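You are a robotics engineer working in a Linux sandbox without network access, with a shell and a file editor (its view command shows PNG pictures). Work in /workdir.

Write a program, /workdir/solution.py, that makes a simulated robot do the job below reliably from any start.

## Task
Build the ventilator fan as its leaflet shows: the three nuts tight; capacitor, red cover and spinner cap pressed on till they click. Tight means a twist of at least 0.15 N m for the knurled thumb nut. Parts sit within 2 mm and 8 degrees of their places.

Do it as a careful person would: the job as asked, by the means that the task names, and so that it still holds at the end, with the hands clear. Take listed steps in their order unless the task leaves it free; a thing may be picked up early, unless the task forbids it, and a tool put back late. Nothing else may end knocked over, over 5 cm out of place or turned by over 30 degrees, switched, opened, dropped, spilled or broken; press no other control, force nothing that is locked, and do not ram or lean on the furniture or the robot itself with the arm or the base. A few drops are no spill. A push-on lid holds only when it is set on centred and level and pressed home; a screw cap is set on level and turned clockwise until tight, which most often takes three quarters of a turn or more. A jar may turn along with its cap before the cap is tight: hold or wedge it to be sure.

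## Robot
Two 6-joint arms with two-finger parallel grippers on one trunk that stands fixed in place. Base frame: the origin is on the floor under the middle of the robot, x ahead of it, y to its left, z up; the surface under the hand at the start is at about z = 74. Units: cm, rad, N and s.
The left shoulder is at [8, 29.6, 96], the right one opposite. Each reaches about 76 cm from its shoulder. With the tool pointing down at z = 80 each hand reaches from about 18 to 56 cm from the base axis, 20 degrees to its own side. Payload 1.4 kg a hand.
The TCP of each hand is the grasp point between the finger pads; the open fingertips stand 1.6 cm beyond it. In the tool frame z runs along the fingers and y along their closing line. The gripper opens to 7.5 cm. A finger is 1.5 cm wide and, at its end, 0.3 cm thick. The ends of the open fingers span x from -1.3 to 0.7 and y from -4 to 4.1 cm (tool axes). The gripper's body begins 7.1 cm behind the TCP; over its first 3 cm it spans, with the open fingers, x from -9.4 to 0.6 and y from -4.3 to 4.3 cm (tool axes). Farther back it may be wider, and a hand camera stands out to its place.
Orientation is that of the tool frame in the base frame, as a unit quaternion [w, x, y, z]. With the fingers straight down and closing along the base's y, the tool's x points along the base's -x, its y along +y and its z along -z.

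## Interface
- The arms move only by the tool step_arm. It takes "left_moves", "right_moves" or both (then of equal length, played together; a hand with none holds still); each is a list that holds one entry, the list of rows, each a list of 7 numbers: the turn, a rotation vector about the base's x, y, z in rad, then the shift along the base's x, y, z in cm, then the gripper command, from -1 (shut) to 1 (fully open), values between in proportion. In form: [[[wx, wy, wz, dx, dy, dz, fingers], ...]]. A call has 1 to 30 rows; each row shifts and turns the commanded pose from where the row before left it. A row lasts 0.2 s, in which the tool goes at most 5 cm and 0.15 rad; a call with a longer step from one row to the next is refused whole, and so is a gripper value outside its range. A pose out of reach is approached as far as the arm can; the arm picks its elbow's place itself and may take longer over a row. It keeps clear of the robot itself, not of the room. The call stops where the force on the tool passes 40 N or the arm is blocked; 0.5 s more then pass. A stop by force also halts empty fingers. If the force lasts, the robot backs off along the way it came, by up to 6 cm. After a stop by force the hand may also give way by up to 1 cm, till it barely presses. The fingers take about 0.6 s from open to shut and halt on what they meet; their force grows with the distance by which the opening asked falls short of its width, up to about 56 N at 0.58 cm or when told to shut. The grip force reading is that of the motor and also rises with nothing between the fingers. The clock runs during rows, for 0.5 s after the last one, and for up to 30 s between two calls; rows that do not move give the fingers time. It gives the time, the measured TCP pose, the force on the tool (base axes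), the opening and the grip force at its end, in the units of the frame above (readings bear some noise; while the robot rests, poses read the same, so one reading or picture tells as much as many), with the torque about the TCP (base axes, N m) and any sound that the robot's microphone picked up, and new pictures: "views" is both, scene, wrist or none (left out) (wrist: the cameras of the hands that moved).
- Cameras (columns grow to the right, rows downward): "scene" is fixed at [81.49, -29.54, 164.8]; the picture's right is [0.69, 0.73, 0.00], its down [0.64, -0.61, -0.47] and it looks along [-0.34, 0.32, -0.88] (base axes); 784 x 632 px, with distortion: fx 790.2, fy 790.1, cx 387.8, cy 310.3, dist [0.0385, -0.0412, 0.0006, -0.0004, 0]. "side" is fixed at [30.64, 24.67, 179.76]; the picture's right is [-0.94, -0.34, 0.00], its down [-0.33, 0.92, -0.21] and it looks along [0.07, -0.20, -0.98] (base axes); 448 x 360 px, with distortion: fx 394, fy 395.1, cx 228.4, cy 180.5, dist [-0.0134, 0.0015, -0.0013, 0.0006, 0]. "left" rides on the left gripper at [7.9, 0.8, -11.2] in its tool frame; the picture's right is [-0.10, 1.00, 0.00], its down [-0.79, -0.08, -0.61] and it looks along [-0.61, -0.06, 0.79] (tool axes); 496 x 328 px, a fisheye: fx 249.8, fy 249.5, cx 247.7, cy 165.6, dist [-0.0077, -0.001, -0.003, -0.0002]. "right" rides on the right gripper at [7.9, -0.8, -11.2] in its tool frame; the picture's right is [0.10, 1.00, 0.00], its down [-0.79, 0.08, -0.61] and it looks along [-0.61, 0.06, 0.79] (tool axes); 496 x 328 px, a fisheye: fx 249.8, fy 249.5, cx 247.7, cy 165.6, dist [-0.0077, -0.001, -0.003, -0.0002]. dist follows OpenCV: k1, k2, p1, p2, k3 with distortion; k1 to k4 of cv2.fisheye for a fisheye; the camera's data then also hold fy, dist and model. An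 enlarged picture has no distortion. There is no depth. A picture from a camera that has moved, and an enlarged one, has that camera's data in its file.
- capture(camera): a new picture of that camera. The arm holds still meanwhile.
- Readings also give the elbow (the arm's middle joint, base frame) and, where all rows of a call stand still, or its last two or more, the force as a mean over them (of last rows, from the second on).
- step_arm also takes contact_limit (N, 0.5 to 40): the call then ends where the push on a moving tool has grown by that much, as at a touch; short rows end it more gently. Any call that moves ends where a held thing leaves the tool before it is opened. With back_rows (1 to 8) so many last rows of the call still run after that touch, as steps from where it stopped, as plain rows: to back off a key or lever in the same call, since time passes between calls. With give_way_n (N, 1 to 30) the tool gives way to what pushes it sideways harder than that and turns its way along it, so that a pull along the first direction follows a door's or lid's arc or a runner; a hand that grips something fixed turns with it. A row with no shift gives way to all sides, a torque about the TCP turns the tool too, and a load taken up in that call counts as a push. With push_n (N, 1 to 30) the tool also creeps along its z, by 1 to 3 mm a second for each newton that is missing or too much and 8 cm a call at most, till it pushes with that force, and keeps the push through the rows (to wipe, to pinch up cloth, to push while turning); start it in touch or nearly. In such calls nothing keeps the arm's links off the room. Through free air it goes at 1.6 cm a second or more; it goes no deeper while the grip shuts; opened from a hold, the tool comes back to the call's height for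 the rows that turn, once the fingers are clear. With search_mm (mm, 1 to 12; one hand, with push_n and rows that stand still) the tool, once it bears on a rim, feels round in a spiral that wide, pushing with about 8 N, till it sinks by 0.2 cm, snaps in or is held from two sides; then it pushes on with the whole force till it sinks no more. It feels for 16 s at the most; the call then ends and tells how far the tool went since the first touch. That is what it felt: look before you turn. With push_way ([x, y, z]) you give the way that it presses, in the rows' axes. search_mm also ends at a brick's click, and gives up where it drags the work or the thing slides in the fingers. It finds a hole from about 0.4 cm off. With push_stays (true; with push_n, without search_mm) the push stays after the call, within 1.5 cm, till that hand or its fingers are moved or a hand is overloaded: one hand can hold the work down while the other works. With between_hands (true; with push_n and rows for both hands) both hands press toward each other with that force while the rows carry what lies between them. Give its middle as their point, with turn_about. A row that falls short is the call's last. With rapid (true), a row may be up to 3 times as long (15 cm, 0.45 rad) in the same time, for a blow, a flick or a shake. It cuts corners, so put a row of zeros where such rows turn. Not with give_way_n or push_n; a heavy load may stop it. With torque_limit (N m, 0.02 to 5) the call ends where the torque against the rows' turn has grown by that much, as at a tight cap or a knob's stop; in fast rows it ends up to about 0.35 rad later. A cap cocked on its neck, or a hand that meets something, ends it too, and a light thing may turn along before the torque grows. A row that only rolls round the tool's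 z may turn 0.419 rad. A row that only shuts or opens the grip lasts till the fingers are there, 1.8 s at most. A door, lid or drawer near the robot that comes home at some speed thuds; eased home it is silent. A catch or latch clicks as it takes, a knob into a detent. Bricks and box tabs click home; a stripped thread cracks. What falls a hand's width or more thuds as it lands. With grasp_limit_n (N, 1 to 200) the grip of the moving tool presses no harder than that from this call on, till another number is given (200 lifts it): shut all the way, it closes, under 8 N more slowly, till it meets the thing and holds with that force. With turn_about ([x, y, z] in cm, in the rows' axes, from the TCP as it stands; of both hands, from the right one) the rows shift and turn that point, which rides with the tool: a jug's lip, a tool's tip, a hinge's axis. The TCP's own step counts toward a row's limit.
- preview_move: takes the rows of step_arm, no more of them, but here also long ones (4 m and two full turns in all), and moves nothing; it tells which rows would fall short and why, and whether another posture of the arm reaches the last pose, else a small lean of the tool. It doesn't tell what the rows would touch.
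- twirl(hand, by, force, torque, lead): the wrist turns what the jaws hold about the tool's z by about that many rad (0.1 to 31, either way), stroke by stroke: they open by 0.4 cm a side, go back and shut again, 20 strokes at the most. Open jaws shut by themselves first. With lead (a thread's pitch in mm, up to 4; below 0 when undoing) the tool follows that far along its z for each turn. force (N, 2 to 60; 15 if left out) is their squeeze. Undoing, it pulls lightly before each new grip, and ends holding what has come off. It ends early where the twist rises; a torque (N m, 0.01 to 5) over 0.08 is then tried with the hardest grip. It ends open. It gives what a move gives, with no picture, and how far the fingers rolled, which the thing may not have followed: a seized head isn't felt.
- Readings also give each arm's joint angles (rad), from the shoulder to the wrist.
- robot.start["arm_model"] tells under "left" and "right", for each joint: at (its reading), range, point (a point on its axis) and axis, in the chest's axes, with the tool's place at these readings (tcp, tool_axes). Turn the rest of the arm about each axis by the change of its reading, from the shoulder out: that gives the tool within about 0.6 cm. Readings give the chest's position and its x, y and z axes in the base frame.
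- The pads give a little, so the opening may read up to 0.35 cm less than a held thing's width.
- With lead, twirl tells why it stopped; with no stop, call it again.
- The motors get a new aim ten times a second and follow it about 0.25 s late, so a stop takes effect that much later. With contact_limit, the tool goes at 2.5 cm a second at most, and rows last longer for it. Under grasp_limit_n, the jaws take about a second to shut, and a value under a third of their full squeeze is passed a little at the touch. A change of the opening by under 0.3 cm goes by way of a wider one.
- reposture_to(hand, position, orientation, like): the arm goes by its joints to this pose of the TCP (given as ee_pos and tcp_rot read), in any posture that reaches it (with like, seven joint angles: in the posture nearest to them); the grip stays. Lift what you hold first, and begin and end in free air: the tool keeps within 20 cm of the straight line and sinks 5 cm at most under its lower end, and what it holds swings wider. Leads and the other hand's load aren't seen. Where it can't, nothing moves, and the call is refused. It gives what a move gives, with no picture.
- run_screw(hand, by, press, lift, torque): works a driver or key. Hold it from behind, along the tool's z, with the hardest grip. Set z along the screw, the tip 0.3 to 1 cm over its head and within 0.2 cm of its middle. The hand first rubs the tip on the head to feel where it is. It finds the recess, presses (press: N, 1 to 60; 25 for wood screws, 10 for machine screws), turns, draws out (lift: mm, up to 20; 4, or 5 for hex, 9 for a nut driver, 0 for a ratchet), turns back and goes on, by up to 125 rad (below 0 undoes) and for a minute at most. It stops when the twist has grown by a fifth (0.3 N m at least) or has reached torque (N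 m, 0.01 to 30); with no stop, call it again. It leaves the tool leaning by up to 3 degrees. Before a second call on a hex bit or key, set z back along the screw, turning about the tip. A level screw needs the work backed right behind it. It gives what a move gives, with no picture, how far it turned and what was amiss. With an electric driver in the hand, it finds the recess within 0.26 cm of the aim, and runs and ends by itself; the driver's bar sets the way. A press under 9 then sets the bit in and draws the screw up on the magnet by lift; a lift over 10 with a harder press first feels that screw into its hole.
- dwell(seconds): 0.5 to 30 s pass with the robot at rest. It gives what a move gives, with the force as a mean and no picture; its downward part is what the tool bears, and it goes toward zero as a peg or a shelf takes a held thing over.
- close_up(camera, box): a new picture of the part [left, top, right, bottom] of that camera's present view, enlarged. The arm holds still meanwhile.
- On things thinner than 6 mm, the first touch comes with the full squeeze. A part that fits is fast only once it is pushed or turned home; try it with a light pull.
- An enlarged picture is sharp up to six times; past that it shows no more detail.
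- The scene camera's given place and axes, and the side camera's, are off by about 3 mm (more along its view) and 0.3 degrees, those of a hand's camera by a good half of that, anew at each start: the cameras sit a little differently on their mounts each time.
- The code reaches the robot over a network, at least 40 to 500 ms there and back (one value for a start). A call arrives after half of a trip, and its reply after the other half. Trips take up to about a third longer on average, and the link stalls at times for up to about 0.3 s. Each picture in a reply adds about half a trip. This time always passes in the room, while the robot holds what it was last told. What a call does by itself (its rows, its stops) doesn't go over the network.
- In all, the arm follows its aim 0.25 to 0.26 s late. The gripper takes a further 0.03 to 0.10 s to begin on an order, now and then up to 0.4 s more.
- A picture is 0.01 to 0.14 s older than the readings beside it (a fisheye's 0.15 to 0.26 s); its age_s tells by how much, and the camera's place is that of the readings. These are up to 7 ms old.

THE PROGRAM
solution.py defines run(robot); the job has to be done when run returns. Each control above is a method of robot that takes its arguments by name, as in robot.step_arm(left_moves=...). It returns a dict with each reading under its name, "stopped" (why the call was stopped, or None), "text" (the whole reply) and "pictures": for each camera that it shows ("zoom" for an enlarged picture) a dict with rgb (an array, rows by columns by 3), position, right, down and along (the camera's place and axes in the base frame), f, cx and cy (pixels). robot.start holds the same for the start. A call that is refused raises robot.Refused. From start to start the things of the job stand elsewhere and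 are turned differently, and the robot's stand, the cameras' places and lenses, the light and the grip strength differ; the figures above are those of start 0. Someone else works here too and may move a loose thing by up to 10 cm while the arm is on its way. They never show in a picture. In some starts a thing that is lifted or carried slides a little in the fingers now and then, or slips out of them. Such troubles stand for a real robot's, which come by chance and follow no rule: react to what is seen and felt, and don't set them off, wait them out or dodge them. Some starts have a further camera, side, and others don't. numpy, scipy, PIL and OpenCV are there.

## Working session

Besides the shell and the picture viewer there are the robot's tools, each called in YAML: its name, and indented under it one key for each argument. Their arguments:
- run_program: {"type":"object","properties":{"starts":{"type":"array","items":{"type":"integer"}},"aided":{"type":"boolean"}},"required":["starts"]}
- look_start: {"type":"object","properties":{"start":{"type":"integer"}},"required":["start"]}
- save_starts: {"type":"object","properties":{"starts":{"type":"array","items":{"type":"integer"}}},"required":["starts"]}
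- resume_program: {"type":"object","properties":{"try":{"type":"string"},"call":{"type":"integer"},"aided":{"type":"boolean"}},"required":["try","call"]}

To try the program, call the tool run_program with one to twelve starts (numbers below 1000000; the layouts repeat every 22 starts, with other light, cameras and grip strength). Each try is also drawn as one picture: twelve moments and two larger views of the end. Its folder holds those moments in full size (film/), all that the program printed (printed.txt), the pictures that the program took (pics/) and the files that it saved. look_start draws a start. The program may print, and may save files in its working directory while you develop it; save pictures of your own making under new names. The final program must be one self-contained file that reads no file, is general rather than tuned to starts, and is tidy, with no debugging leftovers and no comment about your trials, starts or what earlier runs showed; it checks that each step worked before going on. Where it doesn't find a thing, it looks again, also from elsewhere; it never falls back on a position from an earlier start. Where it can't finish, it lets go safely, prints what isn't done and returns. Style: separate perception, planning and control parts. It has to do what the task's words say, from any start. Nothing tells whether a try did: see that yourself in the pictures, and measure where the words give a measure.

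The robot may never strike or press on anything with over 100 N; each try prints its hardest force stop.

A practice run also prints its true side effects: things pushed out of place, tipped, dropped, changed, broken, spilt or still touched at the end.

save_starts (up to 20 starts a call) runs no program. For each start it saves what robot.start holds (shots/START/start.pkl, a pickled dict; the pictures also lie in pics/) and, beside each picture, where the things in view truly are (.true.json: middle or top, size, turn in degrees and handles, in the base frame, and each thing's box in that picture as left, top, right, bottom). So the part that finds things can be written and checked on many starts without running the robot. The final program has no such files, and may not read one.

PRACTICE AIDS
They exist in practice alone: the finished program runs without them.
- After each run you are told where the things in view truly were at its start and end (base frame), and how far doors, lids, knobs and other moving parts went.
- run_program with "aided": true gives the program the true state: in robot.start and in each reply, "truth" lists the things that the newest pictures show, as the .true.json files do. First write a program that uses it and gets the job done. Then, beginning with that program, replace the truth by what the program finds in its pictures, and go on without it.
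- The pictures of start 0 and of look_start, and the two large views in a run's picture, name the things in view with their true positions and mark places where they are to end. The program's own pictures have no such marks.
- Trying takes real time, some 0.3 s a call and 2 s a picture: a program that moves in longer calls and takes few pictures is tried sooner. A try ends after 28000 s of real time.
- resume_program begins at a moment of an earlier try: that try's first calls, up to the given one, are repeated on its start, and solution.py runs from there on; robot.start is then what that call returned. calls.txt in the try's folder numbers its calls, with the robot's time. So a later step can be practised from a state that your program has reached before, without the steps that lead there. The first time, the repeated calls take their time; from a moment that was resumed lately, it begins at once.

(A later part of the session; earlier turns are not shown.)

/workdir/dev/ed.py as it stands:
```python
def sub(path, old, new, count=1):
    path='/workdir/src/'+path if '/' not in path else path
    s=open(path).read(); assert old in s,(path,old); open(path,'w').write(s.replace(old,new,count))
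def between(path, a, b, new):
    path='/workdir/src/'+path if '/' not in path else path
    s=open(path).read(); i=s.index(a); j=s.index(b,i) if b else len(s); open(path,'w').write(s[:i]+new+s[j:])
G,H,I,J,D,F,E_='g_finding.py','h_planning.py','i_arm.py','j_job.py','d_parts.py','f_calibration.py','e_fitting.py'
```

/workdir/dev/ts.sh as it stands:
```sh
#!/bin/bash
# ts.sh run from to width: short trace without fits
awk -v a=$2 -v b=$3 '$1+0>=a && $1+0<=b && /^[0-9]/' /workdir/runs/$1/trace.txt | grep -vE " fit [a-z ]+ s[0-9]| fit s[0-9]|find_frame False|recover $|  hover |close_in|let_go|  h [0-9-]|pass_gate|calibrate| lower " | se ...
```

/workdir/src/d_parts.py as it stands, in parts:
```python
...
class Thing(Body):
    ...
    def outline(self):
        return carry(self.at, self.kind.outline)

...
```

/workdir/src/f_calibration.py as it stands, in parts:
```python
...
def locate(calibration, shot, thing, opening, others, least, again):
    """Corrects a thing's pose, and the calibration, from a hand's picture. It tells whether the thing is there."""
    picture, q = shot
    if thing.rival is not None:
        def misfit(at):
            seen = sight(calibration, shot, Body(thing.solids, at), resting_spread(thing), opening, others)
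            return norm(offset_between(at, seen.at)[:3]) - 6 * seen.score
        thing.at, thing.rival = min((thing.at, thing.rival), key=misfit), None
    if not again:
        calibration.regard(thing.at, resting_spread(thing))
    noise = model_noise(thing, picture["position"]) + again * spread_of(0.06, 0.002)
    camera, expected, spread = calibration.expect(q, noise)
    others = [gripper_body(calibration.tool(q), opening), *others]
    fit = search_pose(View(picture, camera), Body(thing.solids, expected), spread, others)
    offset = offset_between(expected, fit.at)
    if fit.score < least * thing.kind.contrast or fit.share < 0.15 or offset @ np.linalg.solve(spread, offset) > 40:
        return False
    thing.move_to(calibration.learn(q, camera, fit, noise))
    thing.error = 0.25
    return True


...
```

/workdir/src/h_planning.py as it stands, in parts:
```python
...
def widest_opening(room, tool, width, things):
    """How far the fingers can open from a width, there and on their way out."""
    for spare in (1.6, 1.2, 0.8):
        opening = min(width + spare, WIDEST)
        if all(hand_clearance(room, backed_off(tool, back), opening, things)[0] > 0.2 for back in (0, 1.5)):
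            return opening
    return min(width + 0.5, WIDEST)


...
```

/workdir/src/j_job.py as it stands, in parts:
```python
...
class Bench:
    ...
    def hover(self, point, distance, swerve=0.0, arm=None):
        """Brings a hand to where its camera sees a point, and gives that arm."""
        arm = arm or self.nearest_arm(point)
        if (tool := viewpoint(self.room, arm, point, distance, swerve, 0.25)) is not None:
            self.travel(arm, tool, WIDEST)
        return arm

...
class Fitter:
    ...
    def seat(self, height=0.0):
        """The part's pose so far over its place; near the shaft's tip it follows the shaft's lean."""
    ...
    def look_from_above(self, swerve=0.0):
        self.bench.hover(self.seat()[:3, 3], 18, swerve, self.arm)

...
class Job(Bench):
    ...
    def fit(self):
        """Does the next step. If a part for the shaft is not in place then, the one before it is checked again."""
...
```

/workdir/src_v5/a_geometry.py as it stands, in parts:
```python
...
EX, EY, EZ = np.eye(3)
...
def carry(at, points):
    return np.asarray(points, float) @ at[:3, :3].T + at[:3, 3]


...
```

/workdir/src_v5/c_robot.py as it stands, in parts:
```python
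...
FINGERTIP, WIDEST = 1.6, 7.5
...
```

```bash
cd /workdir && cat > /tmp/e.py <<'E'
exec(open('dev/ed.py').read())
sub(F,'''    if fit.score < least * thing.kind.contrast or fit.share < 0.15 or offset @ np.linalg.solve(spread, offset) > 40:
        return False
''','''    faint = fit.score < least * thing.kind.contrast or fit.share < (0.03 if thing.fitted else 0.15)
    if faint or offset @ np.linalg.solve(spread, offset) > 40:
        return False
''')
sub(J,"self.bench.hover(self.seat()[:3, 3], 18, swerve, self.arm)","self.bench.hover(self.seat()[:3, 3], 20, swerve, self.arm)")
sub(H,'''    """How far the fingers can open from a width, there and on their way out."""
''','''    """How far the fingers can open from a width, there and on their way out. What lies under them is no bar."""
    things = [thing for thing in things if thing.outline()[:, 2].max() > carry(tool, FINGERTIP * EZ)[2] + 0.35]
''')
E
python /tmp/e.py; cat runs/018_start279/printed.txt | head -40; dev/ts.sh 018_start279 0 400 140 | head -150
```

```text
Setback: the fuse carrier is not where it was.
Setback: the fuse carrier is not where it was.
Setback: the fuse carrier is not where it was.
Setback: the fuse carrier is not where it was.
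Setback: the fuse carrier is not to be found.
Setback: the fuse carrier is not where it was.
Setback: the fuse carrier is not to be found.
Setback: the fuse carrier is not where it was.
Setback: the spinner cap is not where it was.
Setback: the spinner cap is not where it was.
Not done: fuse carrier, red cover, tube, tube, tube, bearing, stator, rotor, nylon spacer, bearing, end shield, nut, nut, nut, collar, propeller, spinner cap.
0 survey
12 room board[52.7 14.9 73.9] frame[49.4 -8.5 74. ] leaflet[73. -8.3 74. ] propeller[64.7 -3.5 74. ] shield[63.4 -24.5 74. ] stator[34.8 -18
12 sweep [frame]
30 sweep [board,frame,capacitor,fuse carrier,red cover,tube,tube,tube,bearing,stator,rotor,nylon spacer,bearing,end shield,nut,nut,nut,colla
30 reconsider rotor[35.6 6.9 74. ]
34 search L [35.59 6.9 79. ] 9.64 [rotor] -> [rotor[35.2 7.1 74. ]]
34 reconsider cap[54.2 23.9 75.1] T89
38 search L [55.21 24.21 75.1 ] 5.11 [spinner cap] -> [cap[55. 23.9 75.1] T89]
38 reconsider tube[61.3 22.8 75.2]
42 search L [61.3 22.8 77.2] 5.60 [tube] -> [tube[62.2 23. 74. ]]
42 reconsider carrier[36.7 21.9 75.1] T89
45 search L [35.8 21.4 75.14] 5.26 [fuse carrier] -> []
48 search L [35.8 21.4 75.14] 13 [fuse carrier] -> []
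51 search L [35.8 21.4 75.14] 5.26 [fuse carrier] -> [carrier[36.5 21.8 75.1] T90]
51 reconsider tube[62.2 23. 74. ]
55 search L [62.22 22.97 76.01] 5.60 [tube] -> [tube[62.2 23. 74. ]]
55 ROOM board[52.7 15. 73.9] frame[49.4 -8.5 74. ] leaflet[73. -8.3 74. ] propeller[64.7 -3.5 74. ] shield[63.4 -24.5 74. ] stator[34.8 -18.
55 site_frame
55 take Errand R nut[34.4 -7.4 74. ] cost 0.3 tilt0 w2.2 o3.8
65 held w2.12 [-0.18 -0.08 -0.15 -0. 0.01 0. ]
65 put_down R [42.5 -24.5 74. ]
74 take Siting R frame[49.4 -8.5 74. ] cost 0.5 tilt0 w6.7 o7.5
89 held w6.68 [0.12 -0.1 0.18 -0. -0.01 0. ]
89 put_down R [33. -4. 74.]
90 !! step_arm None right hand out of reach, approached as far as the arm can: row 5 (row 5: joint 4 at its end (1 is at the shoulder); shor
103 unload 5 F [0.1, -5.6, 13.3]
106 fit
106 take Errand L capacitor[68.7 12.6 74. ] cost 1.3 tilt39 w2.5 o4.1
117 held w2.35 [0.03 -0.03 -0.03 -0.01 -0.01 0. ]
117 put_down L [45.5 31. 74. ]
125 take Fitting L capacitor[45.8 31.1 74. ] cost 0.0 tilt0 w2.5 o4.1
136 held w2.35 [0.09 -0.04 0.02 0. 0.01 0. ]
136 set_in Fitting L capacitor[45.4 31.2 75.1] cost 0.1 tilt0 w2.5 o4.1
145 push 14 2.40
146 !! step_arm None heard: snap
147 z 78.65 F [-0.2, 0.0, 7.1]
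147 press_in -> True
150 unload 3 F [1.5, -1.6, 2.1]
154 misfit -> -0.02 0.01
154 secure -> True
154 DONE capacitor cpu 26
154 fit
154 take Moving R carrier[36.5 21.8 75.1] T90 cost 2.2 tilt29 w1.9 o3.5
157 SETBACK the fuse carrier is not where it was
158 fit
158 reconsider carrier[36.5 21.8 75.1] T90
162 search L [35.54 22.06 75.14] 5.26 [fuse carrier] -> []
165 search L [35.54 22.06 75.14] 13 [fuse carrier] -> []
167 search L [35.54 22.06 75.14] 5.26 [fuse carrier] -> []
170 search L [35.54 22.06 75.14] 13 [fuse carrier] -> []
170 survey
182 room leaflet[73. -8.3 74. ] propeller[64.7 -3.5 74. ] shield[63.4 -24.5 74. ] stator[34.8 -18.5 74. ] cover[44.9 -44.8 73.9] nut[69.4 20
182 reconsider carrier[65.8 -21.1 73.9]
184 search R [65.83 -21.11 74.94] 5.26 [fuse carrier] -> []
186 search R [65.83 -21.11 74.94] 13 [fuse carrier] -> []
188 search R [65.83 -21.11 74.94] 5.26 [fuse carrier] -> []
190 search R [65.83 -21.11 74.94] 13 [fuse carrier] -> []
190 sweep [fuse carrier]
192 search R [67. -17. 74.] 12 [fuse carrier] -> []
194 search R [67. -36. 74.] 12 [fuse carrier] -> []
196 search R [48. -17. 74.] 12 [fuse carrier] -> []
199 search L [67. 2. 74.] 12 [fuse carrier] -> []
202 search R [48. -36. 74.] 12 [fuse carrier] -> []
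205 search L [48. 2. 74.] 12 [fuse carrier] -> []
208 search R [29. -17. 74.] 12 [fuse carrier] -> []
209 !! step_arm None right hand out of reach, approached as far as the arm can: row 5 (row 5: the arm would meet the robot's body; short by 
210 search R [29. -36. 74.] 12 [fuse carrier] -> []
213 search L [67. 20. 74.] 12 [fuse carrier] -> []
215 search L [29. 2. 74.] 12 [fuse carrier] -> []
217 search L [48. 20. 74.] 12 [fuse carrier] -> []
220 search L [29. 20. 74.] 12 [fuse carrier] -> [carrier[32.7 15.5 74.5] T90]
220 reconsider carrier[32.7 15.5 74.5] T90
222 search L [32.02 16.18 74.54] 5.26 [fuse carrier] -> []
223 take Moving R carrier[31.7 15.4 74.5] T90 cost 1.7 tilt15 w1.9 o3.5
226 SETBACK the fuse carrier is not where it was
227 fit
227 reconsider carrier[31.7 15.4 74.5] T90
230 search L [31.06 16.15 74.53] 5.26 [fuse carrier] -> []
231 take Moving R carrier[31.9 15.5 74.5] T90 cost 2.7 tilt15 w1.9 o3.5
234 SETBACK the fuse carrier is not where it was
235 fit
235 reconsider carrier[31.9 15.5 74.5] T90
238 search L [31.2 16.19 74.52] 5.26 [fuse carrier] -> []
239 take Moving R carrier[31.9 15.4 74.5] T90 cost 3.8 tilt15 w1.9 o3.5
242 SETBACK the fuse carrier is not where it was
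243 fit
243 reconsider carrier[31.9 15.4 74.5] T90
246 search L [31.22 16.19 74.52] 5.26 [fuse carrier] -> []
248 search L [31.22 16.19 74.52] 13 [fuse carrier] -> []
250 search L [31.22 16.19 74.52] 5.26 [fuse carrier] -> []
251 search L [31.22 16.19 74.52] 13 [fuse carrier] -> []
251 survey
263 room leaflet[73. -8.3 74. ] propeller[64.7 -3.5 74. ] shield[63.4 -24.5 74. ] stator[34.8 -18.5 74. ] cover[44.9 -44.8 73.9] nut[69.4 20
263 sweep [fuse carrier]
266 search L [29. 20. 74.] 12 [fuse carrier] -> []
268 search L [29. 2. 74.] 12 [fuse carrier] -> []
270 search L [48. 20. 74.] 12 [fuse carrier] -> []
271 !! step_arm None left hand out of reach, approached as far as the arm can: row 10 (row 10: the arm would meet the robot's body; short by
272 search L [29. 37. 74.] 12 [fuse carrier] -> []
274 search L [48. 2. 74.] 12 [fuse carrier] -> []
275 !! step_arm None left hand out of reach, approached as far as the arm can: row 12 (row 12: the arm would meet the robot's body; short by
276 search L [48. 37. 74.] 12 [fuse carrier] -> []
279 search R [29. -17. 74.] 12 [fuse carrier] -> []
282 search L [67. 20. 74.] 12 [fuse carrier] -> []
285 search R [48. -17. 74.] 12 [fuse carrier] -> []
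288 search L [67. 2. 74.] 12 [fuse carrier] -> []
289 search L [67. 37. 74.] 12 [fuse carrier] -> []
292 search R [67. -17. 74.] 12 [fuse carrier] -> []
293 !! step_arm None right hand out of reach, approached as far as the arm can: row 13 (row 13: the arm would meet the robot's body; short b
294 search R [29. -36. 74.] 12 [fuse carrier] -> []
296 search R [48. -36. 74.] 12 [fuse carrier] -> []
298 search R [67. -36. 74.] 12 [fuse carrier] -> []
298 SETBACK the fuse carrier is not to be found
299 fit
299 survey
310 room leaflet[73. -8.3 74. ] propeller[64.7 -3.5 74. ] shield[63.4 -24.5 74. ] stator[34.8 -18.5 74. ] cover[44.9 -44.8 73.9] nut[69.4 20
310 take Errand R carrier[30.5 16.8 73.9] cost 1.5 tilt15 w1.2 o2.8
312 SETBACK the fuse carrier is not where it was
313 fit
313 reconsider carrier[30.5 16.8 73.9]
316 search L [30.47 16.79 74.94] 5.26 [fuse carrier] -> []
319 search L [30.47 16.79 74.94] 13 [fuse carrier] -> []
321 search L [30.47 16.79 74.94] 5.26 [fuse carrier] -> []
324 search L [30.47 16.79 74.94] 13 [fuse carrier] -> []
324 survey
336 room leaflet[73. -8.3 74. ] propeller[64.7 -3.5 74. ] shield[63.4 -24.5 74. ] stator[34.8 -18.5 74. ] cover[44.9 -44.8 73.9] nut[69.4 20
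336 sweep [fuse carrier]
340 search L [29. 20. 74.] 12 [fuse carrier] -> []
342 search L [29. 2. 74.] 12 [fuse carrier] -> []
344 search L [48. 20. 74.] 12 [fuse carrier] -> []
345 !! step_arm None left hand out of reach, approached as far as the arm can: row 10 (row 10: the arm would meet the robot's body; short by
347 search L [29. 37. 74.] 12 [fuse carrier] -> []
349 search L [48. 2. 74.] 12 [fuse carrier] -> []
350 !! step_arm None left hand out of reach, approached as far as the arm can: row 12 (row 12: the arm would meet the robot's body; short by
351 search L [48. 37. 74.] 12 [fuse carrier] -> []
354 search R [29. -17. 74.] 12 [fuse carrier] -> []
357 search L [67. 20. 74.] 12 [fuse carrier] -> []
360 search R [48. -17. 74.] 12 [fuse carrier] -> []
363 search L [67. 2. 74.] 12 [fuse carrier] -> []
364 search L [67. 37. 74.] 12 [fuse carrier] -> []
367 search R [67. -17. 74.] 12 [fuse carrier] -> []
368 !! step_arm None right hand out of reach, approached as far as the arm can: row 13 (row 13: the arm would meet the robot's body; short b
369 search R [29. -36. 74.] 12 [fuse carrier] -> []
371 search R [48. -36. 74.] 12 [fuse carrier] -> []
373 search R [67. -36. 74.] 12 [fuse carrier] -> []
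373 SETBACK the fuse carrier is not to be found
374 fit
374 survey
385 room leaflet[73. -8.3 74. ] propeller[64.7 -3.5 74. ] shield[63.4 -24.5 74. ] stator[34.8 -18.5 74. ] cover[44.9 -44.8 73.9] nut[69.4 20
385 take Errand R carrier[30.5 16.8 73.9] cost 1.5 tilt15 w1.2 o2.8
```

```bash
cd /workdir && grep -E "^(12|55) .*(room|ROOM)" runs/018_start279/trace.txt | cut -c1-900; cat dev/see2.py; python dev/see2.py 3 279:37,38,44,45,50,51; ls runs/018_start279/pics | head -20
```

```text
12 5 room board[52.7 14.9 73.9] frame[49.4 -8.5 74. ] leaflet[73.  -8.3 74. ] propeller[64.7 -3.5 74. ] shield[ 63.4 -24.5  74. ] stator[ 34.8 -18.5  74. ] cover[ 44.9 -44.8  73.9] nut[34.4 -7.4 74. ] nut[69.4 20.9 74. ] capacitor[68.7 12.6 74. ] collar[57.  29.1 74. ] spacer[28.3 11.  74. ] tube[42.2  3.5 74. ] tube[45.3 19.5 75.2] nut[51.6 13.9 75.2] rotor[35.6  6.9 74. ]? bearing[52.7  3.6 74. ] bearing[45.8  5.4 74. ] cap[54.2 23.9 75.1] T89? tube[61.3 22.8 75.2]? carrier[36.7 21.9 75.1] T89? missing []
55 86 ROOM board[52.7 15.  73.9] frame[49.4 -8.5 74. ] leaflet[73.  -8.3 74. ] propeller[64.7 -3.5 74. ] shield[ 63.4 -24.5  74. ] stator[ 34.8 -18.5  74. ] cover[ 44.9 -44.8  73.9] nut[34.4 -7.4 74. ] nut[69.4 20.9 74. ] capacitor[68.7 12.6 74. ] collar[57.  29.1 74. ] spacer[28.3 11.  74. ] tube[42.2  3.5 74. ] tube[45.3 19.5 75.2] nut[51.6 13.9 75.2] bearing[52.7  3.6 74. ] bearing[45.8  5.4 74. ] rotor[35.2  7.1 74. ] cap[55.  23.9 75.1] T89 carrier[36.5 21.8 75.1] T90 tube[62.2 23.  74. ] missing []
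exec(open('/workdir/dev/see.py').read().split("if __name__")[0])
ims=[];labs=[]
for a in sys.argv[2:]:
    run,ns=a.split(':');run=[r for r in sorted(os.listdir('/workdir/runs')) if r.endswith('_start'+run)][-1];P=picfiles(run)
    for n in ns.split(','): ims.append(cv2.imread(P[int(n)])[...,::-1]);labs.append(run.split('start')[1]+':'+n)
cols=int(sys.argv[1]);sheet(ims,'see',cols,1280//cols,labs)
000_left.json
000_left.png
000_right.json
000_right.png
000_scene.json
000_scene.png
000_side.json
000_side.png
003_scene.json
003_scene.png
004_zoom.json
004_zoom.png
005_zoom.json
005_zoom.png
006_zoom.json
006_zoom.png
007_zoom.json
007_zoom.png
008_zoom.json
008_zoom.png
```

View /workdir/v/see.jpg

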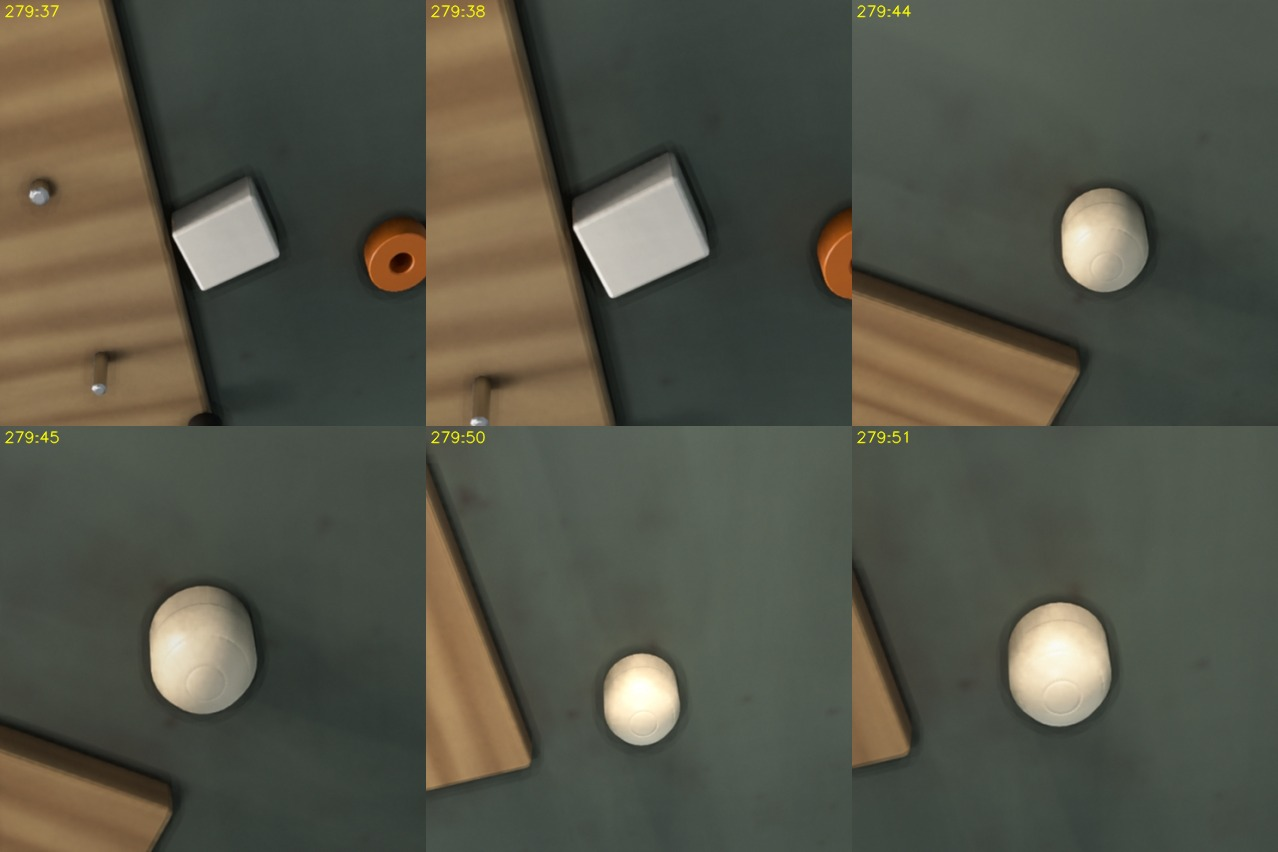

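```bash
cd /workdir && cat dev/bundle.py dev/st.py dev/trace.py; cat dev/tfind.py | head -40; cat dev/mock.py
```

```text
exec(open('/workdir/dev/lib.py').read())
from scipy.spatial import cKDTree
BYNAME={v.name:v for v in list(globals().values()) if isinstance(v,Kind)}
def stream(path):
    f=open(path,'rb')
    while True:
        try: yield pickle.load(f)
        except EOFError: return
def zoom_files(run):
    ns=[k+1 for k,r in enumerate(stream(f'/workdir/runs/{run}/replies.pkl')) if r[0]=='close_up']
    fs=sorted(glob.glob(f'/workdir/runs/{run}/pics/*_zoom.png'),key=lambda p:int(os.path.basename(p).split('_')[0]))
    return dict(zip(ns,fs))
def fits(run,name=None):
    out=[];files=zoom_files(run)
    for e in stream(f'/workdir/runs/{run}/fits.pkl'):
        if name and e['name']!=[name]: continue
        p=files.get(e['n'])
        if p is None: continue
        rgb=cv2.imread(p)[...,::-1].copy()
        e['view']=View(dict(rgb=rgb,f=e['f'],cx=e['c'][0],cy=e['c'][1]),e['cam'])
        e['others']=[Thing(BYNAME[n],a) if isinstance(n,str) else gripper_body(a,n/10) for n,a in e['others'] if n is not None]
        out.append(e)
    return out
def bundle(make,p0,obs,free=None,iters=(4,3,2.5,2,1.5,1.5),psig=.15,slack=(1,.1)):
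    free=free or list(p0);p=dict(p0);SP=spread_of(*slack)
    for rad in iters:
        S=make(p);n=len(free);A=np.eye(n)/psig**2;b=-np.array([p[k]-p0[k] for k in free])/psig**2
        DS=[make({**p,k:p[k]+1e-4}) for k in free];sc=[]
        for o in obs:
            v,oth=o['view'],o['others'];sp_=o.get('sp',SP)
            f=fit_pose(v,Body(S,o.get('anchor',o['at'])),sp_,oth,reach=max(rad,6) if 'anchor' in o else rad);at=o['at']=f.at;sc.append(f.score)
            e=Edges(v,Body(S,at),oth);eye=carry(inverse(at),v.eye);sp=6/v.scale(at[:3,3])
            if len(e.points)<8: continue
            allp=lambda S_:np.concatenate([x[0] for s in S_ for x in s.edges(eye,sp)])
            P=allp(S);idx=cKDTree(P).query(e.points)[1]
            world,nr,off,worth=e.match(at,rad)
            loc=(world-v.eye)@v.at[:3,:3];d=loc[:,2:]
            sl=np.hstack([nr,-(nr*loc[:,:2]).sum(1,keepdims=True)/d])*v.f/d@v.at[:3,:3].T
            Jp=np.hstack([sl,np.cross(world-at[:3,3],sl)]);Jd=np.zeros((len(idx),n))
            for j,D in enumerate(DS):
                Q=allp(D)
                if Q.shape==P.shape:
                    dq=(Q-P)[idx]/1e-4;dq[norm(dq)>30]=0;Jd[:,j]=((dq@at[:3,:3].T)*sl).sum(1)
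            w=e.weights*worth**2/(1+(off/(.6*rad))**2)**2/(2+rad**2)
            H=Jp.T*w@Jp+np.linalg.inv(sp_);C=Jd.T*w@Jp
            A+=Jd.T*w@Jd-C@np.linalg.solve(H,C.T);b+=Jd.T@(w*off)
            v.tensors.clear()
        dx=np.linalg.solve(A,b)
        for k,x in zip(free,dx): p[k]+=x
        print(rad,'score %.3f'%np.mean(sc))
    sd=np.sqrt(np.diag(np.linalg.inv(A)))
    print(' '.join('%s=%.3f(%d)'%(k,p[k],s*1000) for k,s in zip(free,sd)))
    return p

def held_fits(run):
    """first held fit after each grip: (entry, tool)"""
    out=[];tr=[l.split() for l in open(f'/workdir/runs/{run}/trace.txt')];ns={int(l[0]) for l in tr if len(l)>2 and l[2]=='held'}
    seen=set()
    for e in stream(f'/workdir/runs/{run}/fits.pkl'):
        if e['n'] in ns and e['n'] not in seen and e['name']:
            seen.add(e['n']);out.append(e)
    return out
exec(open('/workdir/dev/bundle.py').read())
def state(run,tag):
    path=glob.glob('/workdir/runs/%s/state_%s*.pkl'%(run,tag if '_' in tag else tag+'_'))[0]
    K=BYNAME
    class U(pickle.Unpickler):
        def persistent_load(self,p): return None if p[0] in('none','robot') else globals()[p[1]] if p[0]=='class' else K[p[1]] if p[0]=='kind' else K[p[1]].solids
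    job=Job.__new__(Job);job.__dict__=U(open(path,'rb')).load();return job
def topview(room,name='a',extra=(),s=12):
    im=np.full((100*s,70*s,3),255,np.uint8)
    P=lambda p:np.round(np.stack([(p[:,0]-15)*s,(52-p[:,1])*s],1)).astype(np.int32)
    for t in list(room.things)+list(extra):
        o=t.outline();o=o[o[:,2]<TABLE+12] if getattr(t,'kind',None) is LEAFLET else o
        cv2.polylines(im,[cv2.convexHull(P(o))],True,(0,0,0) if isinstance(t,Thing) else (255,0,0),1)
        if isinstance(t,Thing): cv2.putText(im,t.kind.name.split()[-1][:4],tuple(P(t.middle[None])[0].tolist()),0,.4,(0,0,255),1)
    cv2.line(im,(0,int((52-room.left)*s)),(70*s,int((52-room.left)*s)),(0,150,0))
    return im
# dev only: tracing and recording
import pickle,time,os,json
np.set_printoptions(precision=2,suppress=True,linewidth=220,legacy='1.25')
_log=open('trace.txt','w');_depth=[0];_link=[None];_fits=open('fits.pkl','wb');_n=[0]
def say(*a):
    t=_link[0].readings['t'] if _link[0] else 0
    print('%d %.0f'%(_n[0],t),' '*_depth[0]+' '.join(str(x) for x in a),file=_log,flush=True)
def _fmt(x):
    if isinstance(x,Thing): return '%s%s'%(x.kind.name.split()[-1],np.round(x.at[:3,3],1))+(' T%d'%np.degrees(x.tilt) if x.tilt>.1 else '')
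    if isinstance(x,Arm): return x.side[0].upper()
    if isinstance(x,np.ndarray): return str(x[:3,3] if x.shape==(4,4) else x) if x.size<=16 else '..'
    if type(x).__name__=='Step': return 'step:'+x.kind.name
    if isinstance(x,(float,np.floating)): return '%.2f'%x
    if isinstance(x,tuple): return ' '.join(map(_fmt,x))
    if isinstance(x,(int,str,bool,np.bool_)) or x is None: return str(x)
    return ''
def traced(owner,name,enter=True):
    f=getattr(owner,name)
    def g(self,*a,**k):
        if enter: say(name,*map(_fmt,a))
        _depth[0]+=1
        try: r=f(self,*a,**k)
        except Setback as e:
            if not getattr(e,'said',0): say('SETBACK',e);e.said=1
            raise
        finally: _depth[0]-=1
        if not enter: say(name,*map(_fmt,a),'->',_fmt(r))
        return r
    setattr(owner,name,g)
LIMIT=[2600];_call=Link.call;_rec=open('replies.pkl','wb')
def _recorded(self,control,**k):
    _link[0]=self;r=_call(self,control,**k);_n[0]+=1
    pickle.dump((control,k,{**r,'pictures':{c:{a:b for a,b in p.items() if a!='rgb'} for c,p in r.get('pictures',{}).items()}}),_rec);_rec.flush()
    extra=[l[:300] for l in r['text'].split('\n') if 'out of reach' in l or not l.startswith(('t:','left','right','chest','stops so far','stopped'))] if control not in('close_up','capture') else []
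    if r.get('t',0)>LIMIT[0]: raise RuntimeError('time cap')
    if extra or r.get('stopped'): say('!!',control,r.get('stopped'),*extra)
    return r
Link.call=_recorded
_search=search_pose
def search_pose(view,body,spread,others=(),*a,**k):
    views=[view];f=_search(view,body,spread,others,*a,**k);d=offset_between(body.at,f.at)
    name=[v.name for v in globals().values() if isinstance(v,Kind) and v.solids is body.solids]
    say('fit',*name,'s%.2f sh%.2f'%(f.score,f.share),'d',d[:3],np.round(np.degrees(d[3:]),1),'chi%.0f'%(d@np.linalg.solve(spread,d)))
    def nm(o):
        if isinstance(o,Thing): return o.kind.name
        for kk in _ALL:
            if o.solids is kk.solids: return kk.name
        try: return round(20*o.solids[1].corners[:,1].min())
        except Exception: return None
    pickle.dump(dict(n=_n[0],name=name,cam=views[0].at,f=views[0].f,c=views[0].centre,prior=body.at,spread=spread,at=f.at,score=f.score,others=[(nm(o),o.at) for o in others]),_fits);_fits.flush()
    return f
_fmt0=_fmt
def _fmt(x):
    if isinstance(x,Errand): return '%s %s %s cost %.1f'%(type(x).__name__,_fmt0(x.arm),_fmt0(x.thing),x.cost)+(' tilt%d w%.1f o%.1f'%(np.degrees(angle_between(x.grip.tool[:3,2],-EZ)),x.grip.width,x.grip.opening) if x.grip else '')
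    if isinstance(x,list): return '['+','.join(map(_fmt,x))+']'
    if isinstance(x,Kind): return x.name
    return _fmt0(x)
for _m in 'calibrate take rake put_down let_go survey recover reconsider sweep hover fit site_frame find_frame look_over'.split(): traced(Job,_m)
for _m in 'set_in pass_gate press_home screw_on'.split(): traced(Fitter,_m)
for _m in 'lower misfit press_in reach_nut secure'.split(): traced(Fitter,_m,False)
traced(Job,'search',False);traced(Arm,'push');traced(Arm,'wiggle')

def _wrap(owner,name,after):
    f=getattr(owner,name)
    def g(self,*a,**k):
        n=_n[0];r=f(self,*a,**k)
        try: after(self,n,r,*a)
        except Exception as e: say('trace error',name,repr(e)[:100])
        return r
    setattr(owner,name,g)
_wrap(Arm,'close_in',lambda s,n,r,goal,*a:say('close_in',_n[0]-n,offset_between(s.tool,goal)[:3],'%.1f'%np.degrees(norm(offset_between(s.tool,goal)[3:]))))
_wrap(Fitter,'lower',lambda s,n,r,*a:say('  h %.2f'%s.height,'F',s.arm.reading('ft_force')))
_wrap(Arm,'unload',lambda s,n,r:_n[0]>n and say('unload',_n[0]-n,'F',s.reading('ft_force')))
_wrap(Arm,'push',lambda s,n,r,*a:say('  z %.2f'%s.tool[2,3],'F',s.reading('ft_force')))
_wrap(Fitter,'turn_nut',lambda s,n,r,*a:say('turn',*map(_fmt,a),r,'turns %.2f w%.2f'%(s.turns,s.arm.opening),'T',s.arm.reading('wrist_torque'),'F',s.arm.reading('ft_force'),'e',(s.tool_at(s.nut_height)-s.arm.tool)[:3,3],'frame',s.room.frame.at[:2,3],'%.1f'%np.degrees(yaw_of(s.room.frame.at))))
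_wrap(Job,'survey',lambda s,n,r:say('room',*[_fmt(t)+'?'*int(t.doubtful) for t in s.room.things if t.error>.5],'missing',_fmt(s.room.missing())))
_wrap(Job,'take',lambda s,n,r,e:say('held w%.2f'%e.arm.opening,offset_between(e.grip.hold,e.arm.hold)))
def _done(s,n,r):
    k=s.steps.index(s.undone[0])-1 if s.undone else len(s.steps)-1
    say('DONE',s.steps[k].kind.name,'cpu %.0f'%time.process_time());checkpoint(s,'s%d'%k)
_wrap(Job,'fit',_done)
def _plain(v): return v.name if isinstance(v,Kind) else None
def checkpoint(job,tag):
    class P(pickle.Pickler):
        def persistent_id(self,o):
            if o is job.link.robot: return ('robot',)
            if isinstance(o,type) and globals().get(o.__name__) is o: return ('class',o.__name__)
            if isinstance(o,Kind): return ('kind',o.name)
            if isinstance(o,Setback): return ('none',)
            for k in _ALL:
                if o is k.solids: return ('solids',k.name)
    try:
        keep=job.link.readings;job.link.readings={k:v for k,v in keep.items() if k!='pictures'}
        with open('state_%s_%d.pkl'%(tag,_n[0]),'wb') as f: P(f).dump(job.__dict__)
    except Exception as e: say('no checkpoint',repr(e)[:100])
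    job.link.readings=keep
_ALL=[v for v in list(globals().values()) if isinstance(v,Kind)]
def restore(path,robot):
    K={k.name:k for k in _ALL}
    class U(pickle.Unpickler):
        def persistent_load(self,p): return None if p[0]=='none' else robot if p[0]=='robot' else globals()[p[1]] if p[0]=='class' else K[p[1]] if p[0]=='kind' else K[p[1]].solids
    job=Job.__new__(Job);job.__dict__=U(open(path,'rb')).load();_link[0]=job.link
    return job

_wrap(Job,'prepare',lambda s,n,r:(say('ROOM',*[_fmt(t) for t in s.room.things],'missing',_fmt(s.room.missing())),checkpoint(s,'p')))
_wrap(Job,'site_frame',lambda s,n,r:checkpoint(s,'f'))
_rec0=Job.recover
def _rec1(s,sb): checkpoint(s,'r');return _rec0(s,sb)
Job.recover=_rec1
_run=run
def run(robot):
    try: _run(robot)
    except Exception:
        import traceback
        tb=traceback.format_exc();say(tb);print('CRASH',tb[-300:])
exec(open('/workdir/dev/lib.py').read())
_bp=Finder.best_pose
def bp(s,*a):
    t,m=_bp(s,*a)
    if t is not None: t.merit=m
    return t,m
Finder.best_pose=bp
if __name__=='__main__':
    for k in [int(a) for a in sys.argv[1:]]:
        v=mos(k);room=Room();t0=time.process_time();Finder(v,room).find_missing();T=shot(k);line=[];off=(room.frame.middle-T[0]['centre'])*[1,1,0]
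        for th in room.things:
            if th.kind is LEAFLET: continue
            c=[t for t in T if KINDS.get(t['name'].split()[-1]) is th.kind];s='%s %.2f%s'%(th.kind.name.split()[-1][:5],th.merit,'?'*int(th.doubtful))+(' T%d'%np.degrees(th.tilt) if th.tilt>.1 else '');bad=0
            if c:
                t=min(c,key=lambda t:norm(np.array(t['centre'])-th.middle));d=th.middle-t['centre']-off;
                if norm(d)>1.5 or abs(d[2])>.45 or abs(t['tilt']-np.degrees(th.tilt))>12: s+=' BAD %s true %s T%d'%(d.round(1),t['centre'],t['tilt']);bad=1
            if bad or th.tilt>.1 or th.kind in (CAP,): line.append(s+('' if bad else str(th.middle.round(0)[:2])))
        print(k,'%.0fs'%(time.process_time()-t0),'missing',[m.name for m in room.missing()],' | '.join(line),flush=True)
        pickle.dump([(t.kind.name,t.at) for t in room.things],open('/workdir/dev/found%d.pkl'%k,'wb'))
exec(open('/workdir/dev/lib.py').read())
import traceback
if os.environ.get("TRACE"): exec(open("/workdir/dev/trace.py").read())
KN={k.name:k for k in KIT+[LEAFLET]}
class Mock:
    class Refused(Exception): pass
    def __init__(s,k):
        s.start=pickle.load(open(f'/workdir/shots/{k}/start.pkl','rb'));s.t=0;s.calls=0;s.pics=0;s.worst=[]
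        s.L={h:Linkage(h,s.start['chest position']) for h in SIDES};s.q={h:np.delete(s.start[h+'_joint angles'],2) for h in SIDES};s.cmd={h:s.L[h].tool(s.q[h]) for h in SIDES};s.w={h:7.5 for h in SIDES};s.job=None;s.want=0;s.stop=False;s.ctx=''
    def step_arm(s,**k):
        h='left' if 'left_moves' in k else 'right';rows=k[h+'_moves'][0];assert 1<=len(rows)<=30;m=3 if k.get('rapid') else 1;arm=[a for a in s.job.arms if a.side==h][0]
        stopped=None
        if 'torque_limit' in k and s.fitter.turns>6.1: rows=rows[:2];stopped='torque'
        for r in rows:
            r=np.array(r);assert norm(r[:3])<=.15*m+1e-9 and norm(r[3:6])<=5*m,(r,s.ctx)
            s.cmd[h]=nudged(s.cmd[h],np.r_[r[3:6],r[:3]]);q=s.L[h].joints(s.cmd[h])
            if q is None or limit_margin(q)<-.01: s.worst.append('LIMIT %s %s'%(s.ctx,q))
            if q is not None: s.q[h]=q
            s.w[h]=(r[6]+1)/2*7.5 if r[6]>-1 else s.want-.1
            if s.travelling:
                c=min(hand_clearance(s.job.room,arm.calibration.tool(s.q[h]),min(s.w[h],7.5),s.job.room.without(arm.load)))
                if c<0:
                    tl=arm.calibration.tool(s.q[h]);who=[t.kind.name for t in s.job.room.without(arm.load) if hand_clearance(s.job.room,tl,min(s.w[h],7.5),[t])[0]<0]
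                    s.worst.append('HIT %s %s %s %.1f %s w%.1f'%(s.ctx[:4],h[0],who,c,tl[:3,3].round(0),s.w[h]))
        s.t+=len(rows)*.2+.8;s.calls+=1
        return {'t':s.t,'stopped':stopped,'text':'heard: snap' if k.get('push_n',0)>10 else '',h+'_joint angles':np.insert(s.q[h],2,0),h+'_gripper_width':s.w[h],h+'_ee_pos':s.cmd[h][:3,3],h+'_mean force':np.zeros(3),h+'_ft_force':np.zeros(3),h+'_wrist_torque':np.zeros(3)}
    travelling=False
def layout(k):
    k=int(k)
    if os.path.exists(f'/workdir/dev/found{k}.pkl'): T=[Thing(KN[n],at) for n,at in pickle.load(open(f'/workdir/dev/found{k}.pkl','rb'))]
    return T
def simulate(k,verbose):
    R=Mock(k);job=Job(R);R.job=job;log=[];t0=time.process_time()
    def pic(n=1): R.pics+=n;R.t+=.6*n
    def look_at(arm,thing,least=0,again=False): pic();thing.error=.25;thing.rival=None;return True
    def survey():
        [job.fold(a,a.out_of_view) for a in job.arms];pic(10)
        if not job.room.things: job.room.things=layout(k);job.room.left=job.room.of_kind(BOARD)[0].middle[1]+26.3
    job.look_at=look_at;job.survey=survey;job.look_at_load=lambda arm:(job.in_view(arm),pic());job.sight=lambda arm,t,s:(pic(),Fit(t.at,.5,1,s))[1];job.sweep=lambda k:None;job.look_at_part=lambda a,p:(pic(),(0.,0.))[1]
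    job.reconsider=lambda t:setattr(t,'doubtful',False)
    take=job.take
    def take2(e):
        R.ctx=e.thing.kind.name;aim=job.aim_at
        def aim2(e): r=aim(e);R.want=e.grip.width;return r
        job.aim_at=aim2
        try: take(e)
        finally: job.aim_at=aim
        log.append('%s%s%s'%({'Fitting':'','Errand':'UP:','Moving':'MOVE:','Tipping':'TIP:','Siting':'SITE:'}[type(e).__name__],e.thing.kind.name.split()[-1][:3],e.arm.side[0].upper())+('%d'%np.degrees(angle_between(e.grip.tool[:3,2],-EZ)) if e.grip.tool[2,2]>-.99 else '')+('(%.1f)'%e.cost if e.cost>3.5 else '')+(str(e.site[:2,3].round(0)) if isinstance(e,Siting) else ''))
    job.take=take2
    rake=job.rake
    def rake2(e): rake(e);log.append('RAKE:%s%s%d%s'%(e.thing.kind.name.split()[-1][:3],e.arm.side[0].upper(),np.degrees(angle_between(e.grip.tool[:3,2],-EZ)),e.grip.stroke.round(0)))
    job.rake=rake2
    trav=job.travel
    def trav2(arm,tool,opening=None):
        R.travelling=True
        try: trav(arm,tool,opening)
        finally: R.travelling=False
    job.travel=trav2
    so=Fitter.screw_on
    def so2(f):
        R.fitter=f;c=R.calls;r=so(f);log.append('[%d]'%(R.calls-c));return r
    Fitter.screw_on=so2
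    have=[t.kind for t in layout(k)];skip=[]
    for st in job.steps:
        if st.kind in have: have.remove(st.kind)
        else: skip.append(st)
    job.steps=[s for s in job.steps if s not in skip]
    if any(s.kind is ROTOR for s in skip): job.steps=[s for s in job.steps if not s.on_shaft]
    if os.environ.get('STEPS'): job.steps=job.steps[:int(os.environ['STEPS'])]
    att=job.attempt;job.attempt=lambda w,*a,tries=0:att(w,*a,tries=2)
    job.build();undone=[s.kind.name for s in job.undone];Fitter.screw_on=so
    print(k,'t%d calls %d pics %d cpu %d'%(R.t,R.calls,R.pics,time.process_time()-t0),'UNDONE %s'%undone[:1] if undone else '',' '.join(log),list(dict.fromkeys(w[:70] for w in R.worst))[:4] or '',flush=True)
if __name__=='__main__':
    for k in sys.argv[1:]:
        try: simulate(int(k),0)
        except Exception: print(k,traceback.format_exc()[-900:])
```

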